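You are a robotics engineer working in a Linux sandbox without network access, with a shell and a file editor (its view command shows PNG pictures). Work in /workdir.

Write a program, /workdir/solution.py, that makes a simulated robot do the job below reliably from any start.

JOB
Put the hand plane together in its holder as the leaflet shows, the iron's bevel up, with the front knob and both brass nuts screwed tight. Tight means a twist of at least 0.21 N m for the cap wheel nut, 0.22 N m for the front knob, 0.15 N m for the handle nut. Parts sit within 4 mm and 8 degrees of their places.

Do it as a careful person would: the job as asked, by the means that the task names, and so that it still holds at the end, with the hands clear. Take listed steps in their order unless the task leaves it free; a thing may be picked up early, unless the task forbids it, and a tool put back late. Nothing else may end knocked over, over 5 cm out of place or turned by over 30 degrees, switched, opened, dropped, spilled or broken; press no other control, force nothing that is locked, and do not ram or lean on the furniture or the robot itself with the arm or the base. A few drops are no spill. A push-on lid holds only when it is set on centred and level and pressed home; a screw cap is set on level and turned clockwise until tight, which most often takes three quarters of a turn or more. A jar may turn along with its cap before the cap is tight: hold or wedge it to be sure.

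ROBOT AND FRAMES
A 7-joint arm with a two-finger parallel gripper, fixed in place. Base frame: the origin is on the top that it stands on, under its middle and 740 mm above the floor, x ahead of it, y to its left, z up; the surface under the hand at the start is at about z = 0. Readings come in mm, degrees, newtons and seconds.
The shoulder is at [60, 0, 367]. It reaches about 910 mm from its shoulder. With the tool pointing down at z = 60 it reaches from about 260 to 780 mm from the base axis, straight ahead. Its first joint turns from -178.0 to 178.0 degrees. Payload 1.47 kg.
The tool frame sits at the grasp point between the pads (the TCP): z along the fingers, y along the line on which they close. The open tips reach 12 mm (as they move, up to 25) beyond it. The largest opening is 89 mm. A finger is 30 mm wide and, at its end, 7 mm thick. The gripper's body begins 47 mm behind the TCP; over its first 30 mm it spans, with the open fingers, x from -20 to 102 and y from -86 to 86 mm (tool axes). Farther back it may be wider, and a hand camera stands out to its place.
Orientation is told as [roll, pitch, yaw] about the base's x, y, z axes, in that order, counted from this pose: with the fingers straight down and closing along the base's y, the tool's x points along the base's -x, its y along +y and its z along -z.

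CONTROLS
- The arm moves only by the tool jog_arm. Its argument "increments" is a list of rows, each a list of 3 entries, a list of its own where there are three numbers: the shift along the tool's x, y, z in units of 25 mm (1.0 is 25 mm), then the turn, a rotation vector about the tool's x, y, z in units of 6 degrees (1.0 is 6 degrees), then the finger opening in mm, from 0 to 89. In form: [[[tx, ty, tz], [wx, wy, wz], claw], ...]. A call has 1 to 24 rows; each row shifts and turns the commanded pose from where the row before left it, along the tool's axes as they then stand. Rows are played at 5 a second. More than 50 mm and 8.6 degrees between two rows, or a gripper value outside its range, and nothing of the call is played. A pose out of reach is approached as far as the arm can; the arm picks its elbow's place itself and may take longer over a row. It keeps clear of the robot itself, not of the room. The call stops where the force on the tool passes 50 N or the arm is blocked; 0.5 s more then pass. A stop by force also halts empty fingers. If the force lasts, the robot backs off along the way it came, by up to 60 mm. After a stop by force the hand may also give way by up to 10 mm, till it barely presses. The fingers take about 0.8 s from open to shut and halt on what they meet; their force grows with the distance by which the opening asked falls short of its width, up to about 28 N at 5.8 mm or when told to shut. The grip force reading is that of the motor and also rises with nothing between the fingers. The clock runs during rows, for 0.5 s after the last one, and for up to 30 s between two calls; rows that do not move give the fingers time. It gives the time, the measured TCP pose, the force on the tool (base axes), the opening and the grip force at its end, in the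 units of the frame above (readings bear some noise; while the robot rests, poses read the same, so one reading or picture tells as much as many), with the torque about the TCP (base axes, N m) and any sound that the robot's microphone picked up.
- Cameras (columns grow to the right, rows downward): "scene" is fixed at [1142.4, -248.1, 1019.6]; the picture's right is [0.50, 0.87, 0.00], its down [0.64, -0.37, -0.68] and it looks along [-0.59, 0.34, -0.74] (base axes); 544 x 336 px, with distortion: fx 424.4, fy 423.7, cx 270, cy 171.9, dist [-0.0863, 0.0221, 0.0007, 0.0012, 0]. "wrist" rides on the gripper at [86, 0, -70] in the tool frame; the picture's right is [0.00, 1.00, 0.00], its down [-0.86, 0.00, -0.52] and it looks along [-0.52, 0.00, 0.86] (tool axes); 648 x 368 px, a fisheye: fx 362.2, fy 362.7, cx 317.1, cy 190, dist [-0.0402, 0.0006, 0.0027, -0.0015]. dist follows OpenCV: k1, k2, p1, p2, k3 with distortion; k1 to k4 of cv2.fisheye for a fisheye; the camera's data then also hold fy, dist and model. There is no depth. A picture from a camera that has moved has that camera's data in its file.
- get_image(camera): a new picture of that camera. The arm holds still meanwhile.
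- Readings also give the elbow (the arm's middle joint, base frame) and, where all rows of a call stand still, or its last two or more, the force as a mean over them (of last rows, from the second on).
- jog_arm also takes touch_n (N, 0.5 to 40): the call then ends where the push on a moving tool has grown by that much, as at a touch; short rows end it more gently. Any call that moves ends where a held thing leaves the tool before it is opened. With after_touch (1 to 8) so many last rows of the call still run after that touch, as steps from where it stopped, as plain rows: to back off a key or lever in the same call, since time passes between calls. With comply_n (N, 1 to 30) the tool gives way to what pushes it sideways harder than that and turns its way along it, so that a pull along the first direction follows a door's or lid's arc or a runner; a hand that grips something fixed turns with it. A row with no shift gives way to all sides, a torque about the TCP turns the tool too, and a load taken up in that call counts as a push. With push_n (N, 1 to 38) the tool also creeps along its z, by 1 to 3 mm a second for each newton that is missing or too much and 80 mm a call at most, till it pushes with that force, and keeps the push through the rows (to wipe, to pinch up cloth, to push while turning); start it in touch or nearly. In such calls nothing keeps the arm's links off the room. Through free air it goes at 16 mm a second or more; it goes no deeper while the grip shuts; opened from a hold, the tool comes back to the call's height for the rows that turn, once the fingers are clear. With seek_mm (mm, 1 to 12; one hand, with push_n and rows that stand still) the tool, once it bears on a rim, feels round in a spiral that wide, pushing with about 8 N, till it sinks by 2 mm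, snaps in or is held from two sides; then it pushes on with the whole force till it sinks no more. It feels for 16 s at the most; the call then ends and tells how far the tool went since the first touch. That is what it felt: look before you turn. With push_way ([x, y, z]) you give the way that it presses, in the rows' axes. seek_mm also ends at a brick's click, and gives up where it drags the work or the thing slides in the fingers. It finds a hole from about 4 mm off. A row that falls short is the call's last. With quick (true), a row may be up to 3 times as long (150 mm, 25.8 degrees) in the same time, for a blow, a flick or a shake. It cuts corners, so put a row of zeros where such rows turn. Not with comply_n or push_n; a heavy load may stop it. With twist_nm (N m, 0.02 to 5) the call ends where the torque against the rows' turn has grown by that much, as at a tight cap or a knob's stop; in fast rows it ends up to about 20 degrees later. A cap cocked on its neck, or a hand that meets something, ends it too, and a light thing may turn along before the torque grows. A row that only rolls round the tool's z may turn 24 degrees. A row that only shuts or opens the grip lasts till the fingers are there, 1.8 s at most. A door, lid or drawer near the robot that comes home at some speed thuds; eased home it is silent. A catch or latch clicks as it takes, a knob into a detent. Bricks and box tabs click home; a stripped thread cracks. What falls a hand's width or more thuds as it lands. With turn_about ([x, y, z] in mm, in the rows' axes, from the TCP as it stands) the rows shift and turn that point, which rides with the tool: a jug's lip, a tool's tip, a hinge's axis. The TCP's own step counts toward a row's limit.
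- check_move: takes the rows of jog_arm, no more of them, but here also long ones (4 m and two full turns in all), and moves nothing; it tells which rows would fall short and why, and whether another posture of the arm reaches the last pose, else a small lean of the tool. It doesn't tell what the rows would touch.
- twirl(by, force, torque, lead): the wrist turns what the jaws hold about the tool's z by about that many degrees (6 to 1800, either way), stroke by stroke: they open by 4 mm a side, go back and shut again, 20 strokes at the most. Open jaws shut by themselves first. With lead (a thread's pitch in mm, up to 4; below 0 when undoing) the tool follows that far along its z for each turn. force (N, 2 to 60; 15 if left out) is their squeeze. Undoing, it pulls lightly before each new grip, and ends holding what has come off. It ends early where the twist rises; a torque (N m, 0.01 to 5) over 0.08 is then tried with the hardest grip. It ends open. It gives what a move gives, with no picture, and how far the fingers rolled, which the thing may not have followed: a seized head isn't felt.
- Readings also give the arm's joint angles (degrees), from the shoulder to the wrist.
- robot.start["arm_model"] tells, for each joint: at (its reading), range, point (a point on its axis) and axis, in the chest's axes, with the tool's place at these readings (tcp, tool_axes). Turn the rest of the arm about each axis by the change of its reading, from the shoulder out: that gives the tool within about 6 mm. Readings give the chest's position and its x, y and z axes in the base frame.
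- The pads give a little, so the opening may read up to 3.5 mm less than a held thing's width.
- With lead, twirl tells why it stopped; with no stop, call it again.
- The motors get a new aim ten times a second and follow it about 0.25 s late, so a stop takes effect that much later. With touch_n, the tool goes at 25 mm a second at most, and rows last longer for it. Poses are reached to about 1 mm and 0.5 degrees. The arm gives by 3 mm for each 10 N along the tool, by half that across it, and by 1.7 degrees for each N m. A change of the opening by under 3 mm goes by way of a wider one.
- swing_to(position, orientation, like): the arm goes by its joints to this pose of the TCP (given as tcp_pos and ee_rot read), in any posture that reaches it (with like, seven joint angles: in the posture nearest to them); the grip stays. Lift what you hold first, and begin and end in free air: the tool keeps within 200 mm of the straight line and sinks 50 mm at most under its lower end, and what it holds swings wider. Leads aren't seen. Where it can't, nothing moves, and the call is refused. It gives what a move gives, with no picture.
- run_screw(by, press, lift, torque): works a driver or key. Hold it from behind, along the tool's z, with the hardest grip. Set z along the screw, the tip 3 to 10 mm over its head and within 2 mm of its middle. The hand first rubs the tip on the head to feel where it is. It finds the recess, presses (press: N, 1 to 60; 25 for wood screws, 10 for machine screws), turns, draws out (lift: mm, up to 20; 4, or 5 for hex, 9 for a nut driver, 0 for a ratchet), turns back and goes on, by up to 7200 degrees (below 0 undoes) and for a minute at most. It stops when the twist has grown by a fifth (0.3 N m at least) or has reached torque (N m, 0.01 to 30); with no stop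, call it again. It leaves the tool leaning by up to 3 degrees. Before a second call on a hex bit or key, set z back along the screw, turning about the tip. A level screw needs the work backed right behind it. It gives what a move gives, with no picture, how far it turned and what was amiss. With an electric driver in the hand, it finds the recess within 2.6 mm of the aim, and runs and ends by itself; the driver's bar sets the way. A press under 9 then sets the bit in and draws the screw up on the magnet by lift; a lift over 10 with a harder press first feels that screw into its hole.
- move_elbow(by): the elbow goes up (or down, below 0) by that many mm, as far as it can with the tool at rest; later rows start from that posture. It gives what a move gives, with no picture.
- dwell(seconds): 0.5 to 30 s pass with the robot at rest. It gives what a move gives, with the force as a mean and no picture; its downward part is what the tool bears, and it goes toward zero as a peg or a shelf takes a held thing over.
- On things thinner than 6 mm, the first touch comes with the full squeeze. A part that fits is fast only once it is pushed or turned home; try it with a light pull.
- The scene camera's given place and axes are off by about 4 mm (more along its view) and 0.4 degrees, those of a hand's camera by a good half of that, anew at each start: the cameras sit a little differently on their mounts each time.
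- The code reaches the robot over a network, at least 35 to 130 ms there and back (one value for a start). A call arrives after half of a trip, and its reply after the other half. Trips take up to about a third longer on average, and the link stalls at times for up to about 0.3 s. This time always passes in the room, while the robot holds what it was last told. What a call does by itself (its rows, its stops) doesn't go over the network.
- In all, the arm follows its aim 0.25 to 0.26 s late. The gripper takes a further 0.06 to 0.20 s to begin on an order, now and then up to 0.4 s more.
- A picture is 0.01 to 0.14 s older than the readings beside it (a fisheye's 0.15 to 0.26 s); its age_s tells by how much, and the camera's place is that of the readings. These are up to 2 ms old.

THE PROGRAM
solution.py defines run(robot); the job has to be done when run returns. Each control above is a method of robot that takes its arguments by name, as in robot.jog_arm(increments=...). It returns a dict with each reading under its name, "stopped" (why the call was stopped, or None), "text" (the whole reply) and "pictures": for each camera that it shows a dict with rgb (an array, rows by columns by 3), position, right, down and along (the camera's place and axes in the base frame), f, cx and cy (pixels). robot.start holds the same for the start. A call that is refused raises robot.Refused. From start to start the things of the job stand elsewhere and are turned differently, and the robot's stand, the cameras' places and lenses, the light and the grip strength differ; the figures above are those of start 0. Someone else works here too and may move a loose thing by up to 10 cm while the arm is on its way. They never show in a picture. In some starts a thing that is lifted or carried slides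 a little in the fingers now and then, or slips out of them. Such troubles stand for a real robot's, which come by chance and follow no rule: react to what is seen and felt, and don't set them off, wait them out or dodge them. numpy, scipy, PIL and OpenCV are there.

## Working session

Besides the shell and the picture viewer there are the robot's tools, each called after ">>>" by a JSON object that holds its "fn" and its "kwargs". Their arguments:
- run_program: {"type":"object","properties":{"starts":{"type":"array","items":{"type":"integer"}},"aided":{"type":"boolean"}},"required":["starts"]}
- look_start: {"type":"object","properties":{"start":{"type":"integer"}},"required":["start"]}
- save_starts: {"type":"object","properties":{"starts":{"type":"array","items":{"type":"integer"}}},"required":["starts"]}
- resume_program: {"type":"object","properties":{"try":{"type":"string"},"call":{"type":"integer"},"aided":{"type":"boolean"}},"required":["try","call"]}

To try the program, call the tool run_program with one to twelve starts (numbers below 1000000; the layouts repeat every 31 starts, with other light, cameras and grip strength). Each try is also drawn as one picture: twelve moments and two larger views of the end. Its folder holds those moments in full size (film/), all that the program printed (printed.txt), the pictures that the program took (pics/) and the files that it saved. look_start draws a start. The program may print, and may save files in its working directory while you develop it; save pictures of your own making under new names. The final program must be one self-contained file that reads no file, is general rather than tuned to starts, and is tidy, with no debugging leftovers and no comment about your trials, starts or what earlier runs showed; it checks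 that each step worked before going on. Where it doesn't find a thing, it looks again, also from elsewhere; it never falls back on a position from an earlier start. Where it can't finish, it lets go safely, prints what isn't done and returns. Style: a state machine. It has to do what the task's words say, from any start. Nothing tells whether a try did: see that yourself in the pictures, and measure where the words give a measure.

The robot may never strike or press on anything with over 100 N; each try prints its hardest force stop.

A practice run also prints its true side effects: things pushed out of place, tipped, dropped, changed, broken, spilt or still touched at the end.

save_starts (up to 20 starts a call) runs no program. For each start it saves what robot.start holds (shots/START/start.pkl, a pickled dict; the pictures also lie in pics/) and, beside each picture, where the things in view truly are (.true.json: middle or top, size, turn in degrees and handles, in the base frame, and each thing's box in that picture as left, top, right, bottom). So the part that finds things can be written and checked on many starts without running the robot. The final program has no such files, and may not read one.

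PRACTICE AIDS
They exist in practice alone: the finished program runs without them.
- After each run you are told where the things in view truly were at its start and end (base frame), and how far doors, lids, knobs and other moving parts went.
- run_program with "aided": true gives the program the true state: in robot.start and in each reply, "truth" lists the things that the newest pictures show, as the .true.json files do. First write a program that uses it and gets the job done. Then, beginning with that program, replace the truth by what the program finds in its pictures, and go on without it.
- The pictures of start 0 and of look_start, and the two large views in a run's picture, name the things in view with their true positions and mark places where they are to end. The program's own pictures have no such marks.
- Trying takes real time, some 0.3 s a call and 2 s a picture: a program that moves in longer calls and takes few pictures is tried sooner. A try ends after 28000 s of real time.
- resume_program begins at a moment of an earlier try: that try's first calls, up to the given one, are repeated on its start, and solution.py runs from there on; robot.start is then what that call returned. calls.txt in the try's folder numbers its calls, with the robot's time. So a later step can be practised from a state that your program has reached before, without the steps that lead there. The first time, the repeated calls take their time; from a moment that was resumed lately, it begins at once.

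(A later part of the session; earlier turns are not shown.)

>>> {"fn": "run_program", "kwargs": {"starts": [142,143,144,145,146,147,148,149,150,151,152,153]}}

```text
start 142: the program ran to its end; ended at 1331 s after 637 calls; force stops 0; side effects: none; picture: runs/049_start142/film.png
truly, at the start (base frame, mm): depth adjuster middle [467.0, 88.0, 10.0], turned -106.0 degrees; plane iron middle [263.0, 162.0, 16.0], turned -1.0 degrees; lever cap middle [183.0, 390.0, 10.0], turned -28.0 degrees; mouth lever middle [333.0, 232.0, 10.0], turned -115.0 degrees; plane handle middle [448.0, 235.0, 50.0], turned -156.0 degrees; cap wheel nut middle [525.0, 256.0, 14.0], turned -3.0 degrees; front knob middle [611.0, 237.0, 27.0], turned 21.0 degrees; handle nut middle [667.0, 263.0, 8.0], turned 43.0 degrees; plane body middle [500.0, 350.0, 67.0], turned 0.0 degrees; leaflet middle [571.0, 536.0, 133.0], turned -9.0 degrees; iron rest middle [264.0, 162.0, 7.0], turned -1.0 degrees
truly, at the end (base frame, mm): depth adjuster middle [529.0, 349.0, 22.0], turned 0.0 degrees; plane iron middle [486.0, 349.0, 26.0], turned 0.0 degrees; lever cap middle [480.0, 349.0, 37.0], turned 0.0 degrees; mouth lever middle [383.0, 351.0, 28.0], turned 0.0 degrees; plane handle middle [607.0, 349.0, 68.0], turned -1.0 degrees; cap wheel nut middle [469.0, 350.0, 53.0], turned -64.0 degrees; front knob middle [396.0, 350.0, 47.0], turned -80.0 degrees; handle nut middle [607.0, 349.0, 125.0], turned 53.0 degrees; plane body middle [501.0, 350.0, 67.0], turned 0.0 degrees; iron rest middle [264.0, 162.0, 7.0], turned -1.0 degrees; leaflet middle [571.0, 536.0, 133.0], turned -9.0 degrees
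cap wheel nut: tightened with 0.28 N m
mouth lever: the arm was stopped on its way (stopped in row 7: the held thing left the tool; the commanded pose is now the measured one)
mouth lever: the arm was stopped on its way (stopped in row 11: the held thing left the tool; the commanded pose is now the measured one)
front knob: tightened with 0.33 N m
handle nut: tightened with 0.20 N m
The plane is assembled.

start 143: the program ran to its end; ended at 1566 s after 821 calls; force stops 0; side effects: none; picture: runs/049_start143/film.png
truly, at the start (base frame, mm): depth adjuster middle [389.0, 154.0, 10.0], turned 151.0 degrees; plane iron middle [237.0, 297.0, 16.0], turned 39.0 degrees; lever cap middle [130.0, 443.0, 10.0], turned -6.0 degrees; mouth lever middle [761.0, 308.0, 10.0], turned 112.0 degrees; plane handle middle [561.0, 270.0, 50.0], turned 12.0 degrees; cap wheel nut middle [483.0, 250.0, 14.0], turned 1.0 degrees; front knob middle [525.0, 165.0, 27.0], turned 28.0 degrees; handle nut middle [623.0, 149.0, 8.0], turned 29.0 degrees; plane body middle [450.0, 400.0, 67.0], turned 0.0 degrees; leaflet middle [406.0, 588.0, 133.0], turned 6.0 degrees; iron rest middle [237.0, 298.0, 7.0], turned 39.0 degrees
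truly, at the end (base frame, mm): depth adjuster middle [478.0, 399.0, 22.0], turned 0.0 degrees; plane iron middle [436.0, 400.0, 26.0], turned 0.0 degrees; lever cap middle [429.0, 400.0, 37.0], turned 0.0 degrees; mouth lever middle [332.0, 399.0, 28.0], turned 0.0 degrees; plane handle middle [555.0, 399.0, 68.0], turned -1.0 degrees; cap wheel nut middle [418.0, 400.0, 53.0], turned -70.0 degrees; front knob middle [345.0, 400.0, 47.0], turned -53.0 degrees; handle nut middle [556.0, 400.0, 125.0], turned -68.0 degrees; plane body middle [450.0, 400.0, 67.0], turned 0.0 degrees; iron rest middle [238.0, 298.0, 7.0], turned 39.0 degrees; leaflet middle [406.0, 588.0, 133.0], turned 6.0 degrees
cap wheel nut: tightened with 0.32 N m
front knob: tightened with 0.33 N m
handle nut: the fingers did not close on it
handle nut: tightened with 0.20 N m
The plane is assembled.

start 144: the program ran to its end; ended at 1548 s after 642 calls; force stops 0; side effects: none; picture: runs/049_start144/film.png
truly, at the start (base frame, mm): depth adjuster middle [602.0, 249.0, 10.0], turned -161.0 degrees; plane iron middle [613.0, 352.0, 16.0], turned -134.0 degrees; lever cap middle [759.0, 170.0, 10.0], turned -127.0 degrees; mouth lever middle [272.0, -129.0, 10.0], turned 113.0 degrees; plane handle middle [220.0, -200.0, 50.0], turned 23.0 degrees; cap wheel nut middle [509.0, 127.0, 14.0], turned 153.0 degrees; front knob middle [409.0, 62.0, 27.0], turned -128.0 degrees; handle nut middle [406.0, -165.0, 8.0], turned 161.0 degrees; plane body middle [566.0, 0.0, 67.0], turned -135.0 degrees; leaflet middle [798.0, -49.0, 133.0], turned -135.0 degrees
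truly, at the end (base frame, mm): depth adjuster middle [545.0, -20.0, 22.0], turned -135.0 degrees; plane iron middle [576.0, 10.0, 25.0], turned -135.0 degrees; lever cap middle [580.0, 14.0, 37.0], turned -135.0 degrees; mouth lever middle [648.0, 81.0, 28.0], turned -135.0 degrees; plane handle middle [490.0, -75.0, 68.0], turned -135.0 degrees; cap wheel nut middle [588.0, 22.0, 53.0], turned 14.0 degrees; front knob middle [640.0, 74.0, 47.0], turned 136.0 degrees; handle nut middle [490.0, -75.0, 125.0], turned -168.0 degrees; plane body middle [565.0, 0.0, 67.0], turned -135.0 degrees; leaflet middle [798.0, -49.0, 133.0], turned -135.0 degrees; iron rest middle [612.0, 352.0, 7.0], turned -134.0 degrees
lever cap: the arm was stopped on its way (stopped in row 10: the held thing left the tool; the commanded pose is now the measured one)
cap wheel nut: the arm was stopped on its way (stopped in row 11: the held thing left the tool; the commanded pose is now the measured one)
cap wheel nut: tightened with 0.28 N m
front knob: tightened with 0.33 N m
handle nut: tightened with 0.20 N m
The plane is assembled.

start 145: the program ran to its end; ended at 1722 s after 693 calls; force stops 0; side effects: none; picture: runs/049_start145/film.png
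truly, at the start (base frame, mm): depth adjuster middle [506.0, 255.0, 10.0], turned -166.0 degrees; plane iron middle [234.0, 207.0, 16.0], turned -3.0 degrees; lever cap middle [148.0, 501.0, 10.0], turned 30.0 degrees; mouth lever middle [187.0, 375.0, 10.0], turned -52.0 degrees; plane handle middle [630.0, 380.0, 50.0], turned -79.0 degrees; cap wheel nut middle [360.0, 221.0, 14.0], turned 21.0 degrees; front knob middle [613.0, 260.0, 27.0], turned -168.0 degrees; handle nut middle [646.0, 188.0, 8.0], turned -25.0 degrees; plane body middle [400.0, 400.0, 67.0], turned 0.0 degrees; iron rest middle [235.0, 207.0, 7.0], turned -3.0 degrees; leaflet middle [484.0, 595.0, 133.0], turned -5.0 degrees
truly, at the end (base frame, mm): depth adjuster middle [429.0, 400.0, 22.0], turned 0.0 degrees; plane iron middle [385.0, 400.0, 25.0], turned 0.0 degrees; lever cap middle [379.0, 400.0, 37.0], turned 0.0 degrees; mouth lever middle [283.0, 401.0, 28.0], turned 0.0 degrees; plane handle middle [507.0, 400.0, 68.0], turned 0.0 degrees; cap wheel nut middle [368.0, 400.0, 53.0], turned 22.0 degrees; front knob middle [295.0, 400.0, 47.0], turned 145.0 degrees; handle nut middle [506.0, 400.0, 125.0], turned 23.0 degrees; plane body middle [400.0, 400.0, 67.0], turned 0.0 degrees; iron rest middle [235.0, 207.0, 7.0], turned -3.0 degrees; leaflet middle [484.0, 595.0, 133.0], turned -5.0 degrees
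depth adjuster: the arm was stopped on its way (stopped in row 14: the held thing left the tool; the commanded pose is now the measured one)
cap wheel nut: tightened with 0.34 N m
mouth lever: it does not lie where it was seen
front knob: tightened with 0.33 N m
plane handle: the arm was stopped on its way (stopped in row 2: the held thing left the tool; the commanded pose is now the measured one)
plane handle: the arm was stopped on its way (stopped in row 16: the held thing left the tool; the commanded pose is now the measured one)
handle nut: tightened with 0.20 N m
The plane is assembled.

start 146: the program ran to its end; ended at 1244 s after 547 calls; force stops 0; side effects: none; picture: runs/049_start146/film.png
truly, at the start (base frame, mm): depth adjuster middle [85.0, 523.0, 10.0], turned 74.0 degrees; plane iron middle [194.0, 115.0, 16.0], turned 30.0 degrees; lever cap middle [114.0, 364.0, 10.0], turned 15.0 degrees; mouth lever middle [710.0, 134.0, 10.0], turned -41.0 degrees; plane handle middle [646.0, 380.0, 50.0], turned -21.0 degrees; cap wheel nut middle [275.0, 232.0, 14.0], turned 75.0 degrees; front knob middle [461.0, 202.0, 27.0], turned -116.0 degrees; handle nut middle [678.0, 290.0, 8.0], turned -26.0 degrees; plane body middle [400.0, 350.0, 67.0], turned 0.0 degrees; leaflet middle [438.0, 555.0, 133.0], turned 1.0 degrees; iron rest middle [195.0, 116.0, 7.0], turned 30.0 degrees
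truly, at the end (base frame, mm): depth adjuster middle [429.0, 351.0, 22.0], turned 0.0 degrees; plane iron middle [385.0, 351.0, 25.0], turned 0.0 degrees; lever cap middle [379.0, 351.0, 37.0], turned 1.0 degrees; mouth lever middle [283.0, 351.0, 28.0], turned 0.0 degrees; plane handle middle [506.0, 350.0, 68.0], turned 0.0 degrees; cap wheel nut middle [368.0, 350.0, 53.0], turned 53.0 degrees; front knob middle [295.0, 351.0, 47.0], turned -164.0 degrees; handle nut middle [506.0, 350.0, 125.0], turned -87.0 degrees; plane body middle [400.0, 350.0, 67.0], turned 0.0 degrees; iron rest middle [195.0, 116.0, 7.0], turned 30.0 degrees; leaflet middle [438.0, 555.0, 133.0], turned 1.0 degrees
cap wheel nut: tightened with 0.31 N m
front knob: tightened with 0.33 N m
handle nut: it does not lie where it was seen
handle nut: tightened with 0.21 N m
The plane is assembled.

start 147: the program ran to its end; ended at 1606 s after 787 calls; force stops 0; side effects: none; picture: runs/049_start147/film.png
truly, at the start (base frame, mm): depth adjuster middle [450.0, 241.0, 10.0], turned -87.0 degrees; plane iron middle [699.0, 303.0, 16.0], turned -138.0 degrees; lever cap middle [782.0, 124.0, 10.0], turned -132.0 degrees; mouth lever middle [458.0, -236.0, 10.0], turned -105.0 degrees; plane handle middle [381.0, -328.0, 50.0], turned 121.0 degrees; cap wheel nut middle [547.0, 160.0, 14.0], turned -5.0 degrees; front knob middle [346.0, 74.0, 27.0], turned -21.0 degrees; handle nut middle [335.0, -70.0, 8.0], turned 123.0 degrees; iron rest middle [698.0, 302.0, 7.0], turned -138.0 degrees; plane body middle [566.0, 0.0, 67.0], turned -135.0 degrees
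truly, at the end (base frame, mm): depth adjuster middle [545.0, -20.0, 22.0], turned -135.0 degrees; plane iron middle [576.0, 10.0, 26.0], turned -135.0 degrees; lever cap middle [580.0, 14.0, 37.0], turned -135.0 degrees; mouth lever middle [648.0, 82.0, 28.0], turned -134.0 degrees; plane handle middle [490.0, -76.0, 68.0], turned -136.0 degrees; cap wheel nut middle [588.0, 22.0, 53.0], turned -153.0 degrees; front knob middle [640.0, 74.0, 47.0], turned 124.0 degrees; handle nut middle [490.0, -75.0, 125.0], turned 148.0 degrees; plane body middle [565.0, 0.0, 67.0], turned -135.0 degrees; leaflet middle [756.0, -108.0, 133.0], turned -132.0 degrees; iron rest middle [698.0, 302.0, 7.0], turned -138.0 degrees
cap wheel nut: tightened with 0.32 N m
mouth lever: it does not lie where it was seen
mouth lever: the arm was stopped on its way (stopped in row 8: the held thing left the tool; the commanded pose is now the measured one)
front knob: the hand was stopped in lifting (stopped in row 9: the held thing left the tool; the commanded pose is now the measured one)
front knob: tightened with 0.30 N m
handle nut: tightened with 0.20 N m
The plane is assembled.

start 148: the program ran to its end; ended at 1352 s after 570 calls; force stops 0; side effects: none; picture: runs/049_start148/film.png
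truly, at the start (base frame, mm): depth adjuster middle [268.0, 161.0, 10.0], turned 44.0 degrees; plane iron middle [211.0, 34.0, 16.0], turned 33.0 degrees; lever cap middle [177.0, 324.0, 10.0], turned 8.0 degrees; mouth lever middle [323.0, 13.0, 10.0], turned 154.0 degrees; plane handle middle [463.0, 60.0, 50.0], turned -84.0 degrees; cap wheel nut middle [345.0, 131.0, 14.0], turned 15.0 degrees; front knob middle [586.0, 58.0, 27.0], turned 16.0 degrees; handle nut middle [616.0, 5.0, 8.0], turned -64.0 degrees; iron rest middle [212.0, 35.0, 7.0], turned 33.0 degrees
truly, at the end (base frame, mm): depth adjuster middle [479.0, 249.0, 22.0], turned 0.0 degrees; plane iron middle [436.0, 251.0, 26.0], turned -1.0 degrees; lever cap middle [429.0, 250.0, 37.0], turned 0.0 degrees; mouth lever middle [333.0, 251.0, 28.0], turned -1.0 degrees; plane handle middle [557.0, 250.0, 68.0], turned 0.0 degrees; cap wheel nut middle [418.0, 250.0, 53.0], turned -43.0 degrees; front knob middle [345.0, 250.0, 47.0], turned -35.0 degrees; handle nut middle [556.0, 249.0, 125.0], turned -133.0 degrees; plane body middle [450.0, 250.0, 67.0], turned 0.0 degrees; leaflet middle [500.0, 437.0, 133.0], turned -7.0 degrees; iron rest middle [212.0, 35.0, 7.0], turned 33.0 degrees
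depth adjuster: the arm was stopped on its way (stopped in row 7: the held thing left the tool; the commanded pose is now the measured one)
cap wheel nut: tightened with 0.28 N m
front knob: tightened with 0.34 N m
handle nut: it does not lie where it was seen
handle nut: tightened with 0.21 N m
The plane is assembled.

start 149: the program ran to its end; ended at 1172 s after 467 calls; force stops 0; side effects: none; picture: runs/049_start149/film.png
truly, at the start (base frame, mm): depth adjuster middle [292.0, 98.0, 10.0], turned -76.0 degrees; plane iron middle [186.0, 153.0, 16.0], turned -2.0 degrees; lever cap middle [255.0, 292.0, 10.0], turned -9.0 degrees; mouth lever middle [486.0, 146.0, 10.0], turned -154.0 degrees; plane handle middle [541.0, 62.0, 50.0], turned -64.0 degrees; cap wheel nut middle [451.0, 90.0, 14.0], turned -97.0 degrees; front knob middle [617.0, 69.0, 27.0], turned -55.0 degrees; handle nut middle [775.0, 197.0, 8.0], turned 64.0 degrees; plane body middle [500.0, 250.0, 67.0], turned 0.0 degrees; iron rest middle [187.0, 153.0, 7.0], turned -2.0 degrees
truly, at the end (base frame, mm): depth adjuster middle [529.0, 250.0, 22.0], turned 0.0 degrees; plane iron middle [486.0, 250.0, 25.0], turned 0.0 degrees; lever cap middle [479.0, 250.0, 37.0], turned 0.0 degrees; mouth lever middle [384.0, 251.0, 28.0], turned -1.0 degrees; plane handle middle [606.0, 250.0, 68.0], turned 0.0 degrees; cap wheel nut middle [468.0, 250.0, 53.0], turned -119.0 degrees; front knob middle [395.0, 250.0, 47.0], turned -133.0 degrees; handle nut middle [606.0, 250.0, 125.0], turned 167.0 degrees; plane body middle [500.0, 250.0, 67.0], turned 0.0 degrees; leaflet middle [475.0, 459.0, 133.0], turned 0.0 degrees; iron rest middle [187.0, 153.0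, 7.0], turned -2.0 degrees
cap wheel nut: tightened with 0.28 N m
front knob: tightened with 0.29 N m
handle nut: tightened with 0.20 N m
The plane is assembled.

start 150: the program ran to its end; ended at 1615 s after 782 calls; force stops 0; side effects: none; picture: runs/049_start150/film.png
truly, at the start (base frame, mm): depth adjuster middle [194.0, 132.0, 10.0], turned 136.0 degrees; plane iron middle [205.0, -46.0, 16.0], turned -71.0 degrees; lever cap middle [250.0, 53.0, 10.0], turned -9.0 degrees; mouth lever middle [336.0, -68.0, 10.0], turned 159.0 degrees; plane handle middle [451.0, -349.0, 50.0], turned 8.0 degrees; cap wheel nut middle [337.0, -233.0, 14.0], turned -19.0 degrees; front knob middle [466.0, -222.0, 27.0], turned -24.0 degrees; handle nut middle [658.0, -231.0, 8.0], turned -99.0 degrees; plane body middle [495.0, -71.0, 67.0], turned -45.0 degrees; iron rest middle [206.0, -47.0, 7.0], turned -71.0 degrees
truly, at the end (base frame, mm): depth adjuster middle [515.0, -90.0, 22.0], turned -45.0 degrees; plane iron middle [485.0, -60.0, 25.0], turned -45.0 degrees; lever cap middle [481.0, -56.0, 37.0], turned -45.0 degrees; mouth lever middle [413.0, 12.0, 28.0], turned -45.0 degrees; plane handle middle [570.0, -146.0, 68.0], turned -46.0 degrees; cap wheel nut middle [472.0, -48.0, 53.0], turned -57.0 degrees; front knob middle [421.0, 4.0, 47.0], turned -88.0 degrees; handle nut middle [570.0, -146.0, 125.0], turned 169.0 degrees; plane body middle [495.0, -71.0, 67.0], turned -45.0 degrees; iron rest middle [206.0, -47.0, 7.0], turned -71.0 degrees; leaflet middle [638.0, 101.0, 133.0], turned -45.0 degrees
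cap wheel nut: tightened with 0.29 N m
front knob: tightened with 0.29 N m
handle nut: it does not lie where it was seen
handle nut: tightened with 0.18 N m
The plane is assembled.

start 151: the program ran to its end; ended at 1905 s after 925 calls; force stops 0; side effects: none; picture: runs/049_start151/film.png
truly, at the start (base frame, mm): depth adjuster middle [140.0, 456.0, 10.0], turned -94.0 degrees; plane iron middle [177.0, 218.0, 16.0], turned 7.0 degrees; lever cap middle [294.0, 373.0, 10.0], turned 18.0 degrees; mouth lever middle [380.0, 145.0, 10.0], turned -141.0 degrees; plane handle middle [752.0, 469.0, 50.0], turned -33.0 degrees; cap wheel nut middle [391.0, 217.0, 14.0], turned 171.0 degrees; front knob middle [622.0, 138.0, 27.0], turned -20.0 degrees; handle nut middle [713.0, 176.0, 8.0], turned 44.0 degrees; iron rest middle [178.0, 218.0, 7.0], turned 7.0 degrees; leaflet middle [459.0, 535.0, 133.0], turned 4.0 degrees
truly, at the end (base frame, mm): depth adjuster middle [529.0, 350.0, 22.0], turned 0.0 degrees; plane iron middle [485.0, 350.0, 25.0], turned 0.0 degrees; lever cap middle [479.0, 350.0, 37.0], turned 0.0 degrees; mouth lever middle [383.0, 351.0, 28.0], turned 0.0 degrees; plane handle middle [606.0, 350.0, 68.0], turned -1.0 degrees; cap wheel nut middle [468.0, 350.0, 53.0], turned 117.0 degrees; front knob middle [395.0, 351.0, 47.0], turned -71.0 degrees; handle nut middle [606.0, 350.0, 125.0], turned 67.0 degrees; plane body middle [500.0, 350.0, 67.0], turned 0.0 degrees; leaflet middle [459.0, 535.0, 133.0], turned 4.0 degrees; iron rest middle [178.0, 218.0, 7.0], turned 7.0 degrees
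cap wheel nut: tightened with 0.29 N m
mouth lever: the arm was stopped on its way (stopped in row 15: the held thing left the tool; the commanded pose is now the measured one)
mouth lever: it has shifted in the fingers
front knob: tightened with 0.30 N m
plane handle: the arm was stopped on its way (stopped in row 13: the held thing left the tool; the commanded pose is now the measured one)
plane handle: it has shifted in the fingers
plane handle: the arm was stopped on its way (stopped in row 1: the held thing left the tool; the commanded pose is now the measured one)
plane handle: the arm was stopped on its way (stopped in row 13: the held thing left the tool; the commanded pose is now the measured one)
handle nut: tightened with 0.20 N m
The plane is assembled.

start 152: the program ran to its end; ended at 1294 s after 605 calls; force stops 0; side effects: none; picture: runs/049_start152/film.png
truly, at the start (base frame, mm): depth adjuster middle [287.0, 272.0, 10.0], turned -177.0 degrees; plane iron middle [248.0, 168.0, 16.0], turned 17.0 degrees; lever cap middle [201.0, 352.0, 10.0], turned 21.0 degrees; mouth lever middle [470.0, 103.0, 10.0], turned 11.0 degrees; plane handle middle [811.0, 286.0, 50.0], turned -124.0 degrees; cap wheel nut middle [479.0, 222.0, 14.0], turned 26.0 degrees; front knob middle [532.0, 290.0, 27.0], turned -131.0 degrees; handle nut middle [678.0, 140.0, 8.0], turned -34.0 degrees; leaflet middle [389.0, 599.0, 133.0], turned -4.0 degrees; plane body middle [500.0, 400.0, 67.0], turned 0.0 degrees; iron rest middle [249.0, 168.0, 7.0], turned 17.0 degrees
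truly, at the end (base frame, mm): depth adjuster middle [528.0, 399.0, 22.0], turned 0.0 degrees; plane iron middle [485.0, 400.0, 25.0], turned 0.0 degrees; lever cap middle [479.0, 399.0, 37.0], turned 0.0 degrees; mouth lever middle [383.0, 401.0, 28.0], turned 0.0 degrees; plane handle middle [606.0, 399.0, 68.0], turned -1.0 degrees; cap wheel nut middle [468.0, 400.0, 53.0], turned -3.0 degrees; front knob middle [395.0, 400.0, 47.0], turned 173.0 degrees; handle nut middle [606.0, 399.0, 125.0], turned -25.0 degrees; plane body middle [500.0, 400.0, 67.0], turned 0.0 degrees; leaflet middle [389.0, 599.0, 133.0], turned -4.0 degrees; iron rest middle [249.0, 168.0, 7.0], turned 17.0 degrees
cap wheel nut: tightened with 0.28 N m
front knob: tightened with 0.29 N m
handle nut: tightened with 0.22 N m
The plane is assembled.

start 153: the program ran to its end; ended at 1829 s after 866 calls; force stops 0; side effects: none; picture: runs/049_start153/film.png
truly, at the start (base frame, mm): depth adjuster middle [344.0, -215.0, 10.0], turned -21.0 degrees; plane iron middle [190.0, -60.0, 16.0], turned -47.0 degrees; lever cap middle [265.0, 84.0, 10.0], turned -19.0 degrees; mouth lever middle [472.0, -216.0, 10.0], turned -21.0 degrees; plane handle middle [677.0, -289.0, 50.0], turned -111.0 degrees; cap wheel nut middle [379.0, -106.0, 14.0], turned -125.0 degrees; front knob middle [535.0, -270.0, 27.0], turned -60.0 degrees; handle nut middle [516.0, -442.0, 8.0], turned 104.0 degrees; plane body middle [530.0, -106.0, 67.0], turned -45.0 degrees; iron rest middle [191.0, -61.0, 7.0], turned -47.0 degrees
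truly, at the end (base frame, mm): depth adjuster middle [550.0, -126.0, 22.0], turned -45.0 degrees; plane iron middle [520.0, -96.0, 25.0], turned -45.0 degrees; lever cap middle [515.0, -92.0, 37.0], turned -46.0 degrees; mouth lever middle [449.0, -23.0, 28.0], turned -45.0 degrees; plane handle middle [606.0, -181.0, 68.0], turned -46.0 degrees; cap wheel nut middle [508.0, -84.0, 53.0], turned -161.0 degrees; front knob middle [456.0, -32.0, 47.0], turned -123.0 degrees; handle nut middle [605.0, -181.0, 125.0], turned 126.0 degrees; plane body middle [530.0, -106.0, 67.0], turned -45.0 degrees; leaflet middle [693.0, -19.0, 133.0], turned -45.0 degrees; iron rest middle [191.0, -61.0, 7.0], turned -47.0 degrees
cap wheel nut: tightened with 0.28 N m
front knob: tightened with 0.34 N m
plane handle: the arm was stopped on its way (stopped in row 16: the held thing left the tool; the commanded pose is now the measured one)
plane handle: the hand was stopped in lifting (stopped in row 9: the held thing left the tool; the commanded pose is now the measured one)
plane handle: the arm was stopped on its way (stopped in row 24: the held thing left the tool; the commanded pose is now the measured one)
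plane handle: the arm was stopped on its way (stopped in row 21: the held thing left the tool; the commanded pose is now the measured one)
handle nut: tightened with 0.22 N m
The plane is assembled.
```

```bash
cd /workdir; ls runs/049_start150 runs/049_start150/film; ls runs/049_start150/pics | tail -4; python3 - <<'E'
import glob,cv2,numpy as np
ims=[]
for s in range(142,154):
    f=sorted(glob.glob('/workdir/runs/049_start%d/pics/*wrist*.png'%s))[-2]
    im=cv2.imread(f); im=np.clip(255*(im/255.)**.75,0,255).astype(np.uint8)[40:320,100:550]
    im=cv2.resize(im,None,fx=1.4,fy=1.4,interpolation=cv2.INTER_CUBIC); cv2.putText(im,str(s),(5,22),0,.8,(0,255,255),2); ims.append(im)
cv2.imwrite('/workdir/pics/ends.png',np.vstack([np.hstack(ims[i:i+3]) for i in range(0,12,3)]))
E
```

```text
runs/049_start150:
calls.txt
film
film.png
pics
printed.txt
solution.py

runs/049_start150/film:
00_0s.png
01_36s.png
02_84s.png
03_126s.png
04_193s.png
05_307s.png
06_431s.png
07_759s.png
08_914s.png
09_1089s.png
10_1420s.png
11_1615s.png
839_wrist.json
839_wrist.png
841_wrist.json
841_wrist.png
```

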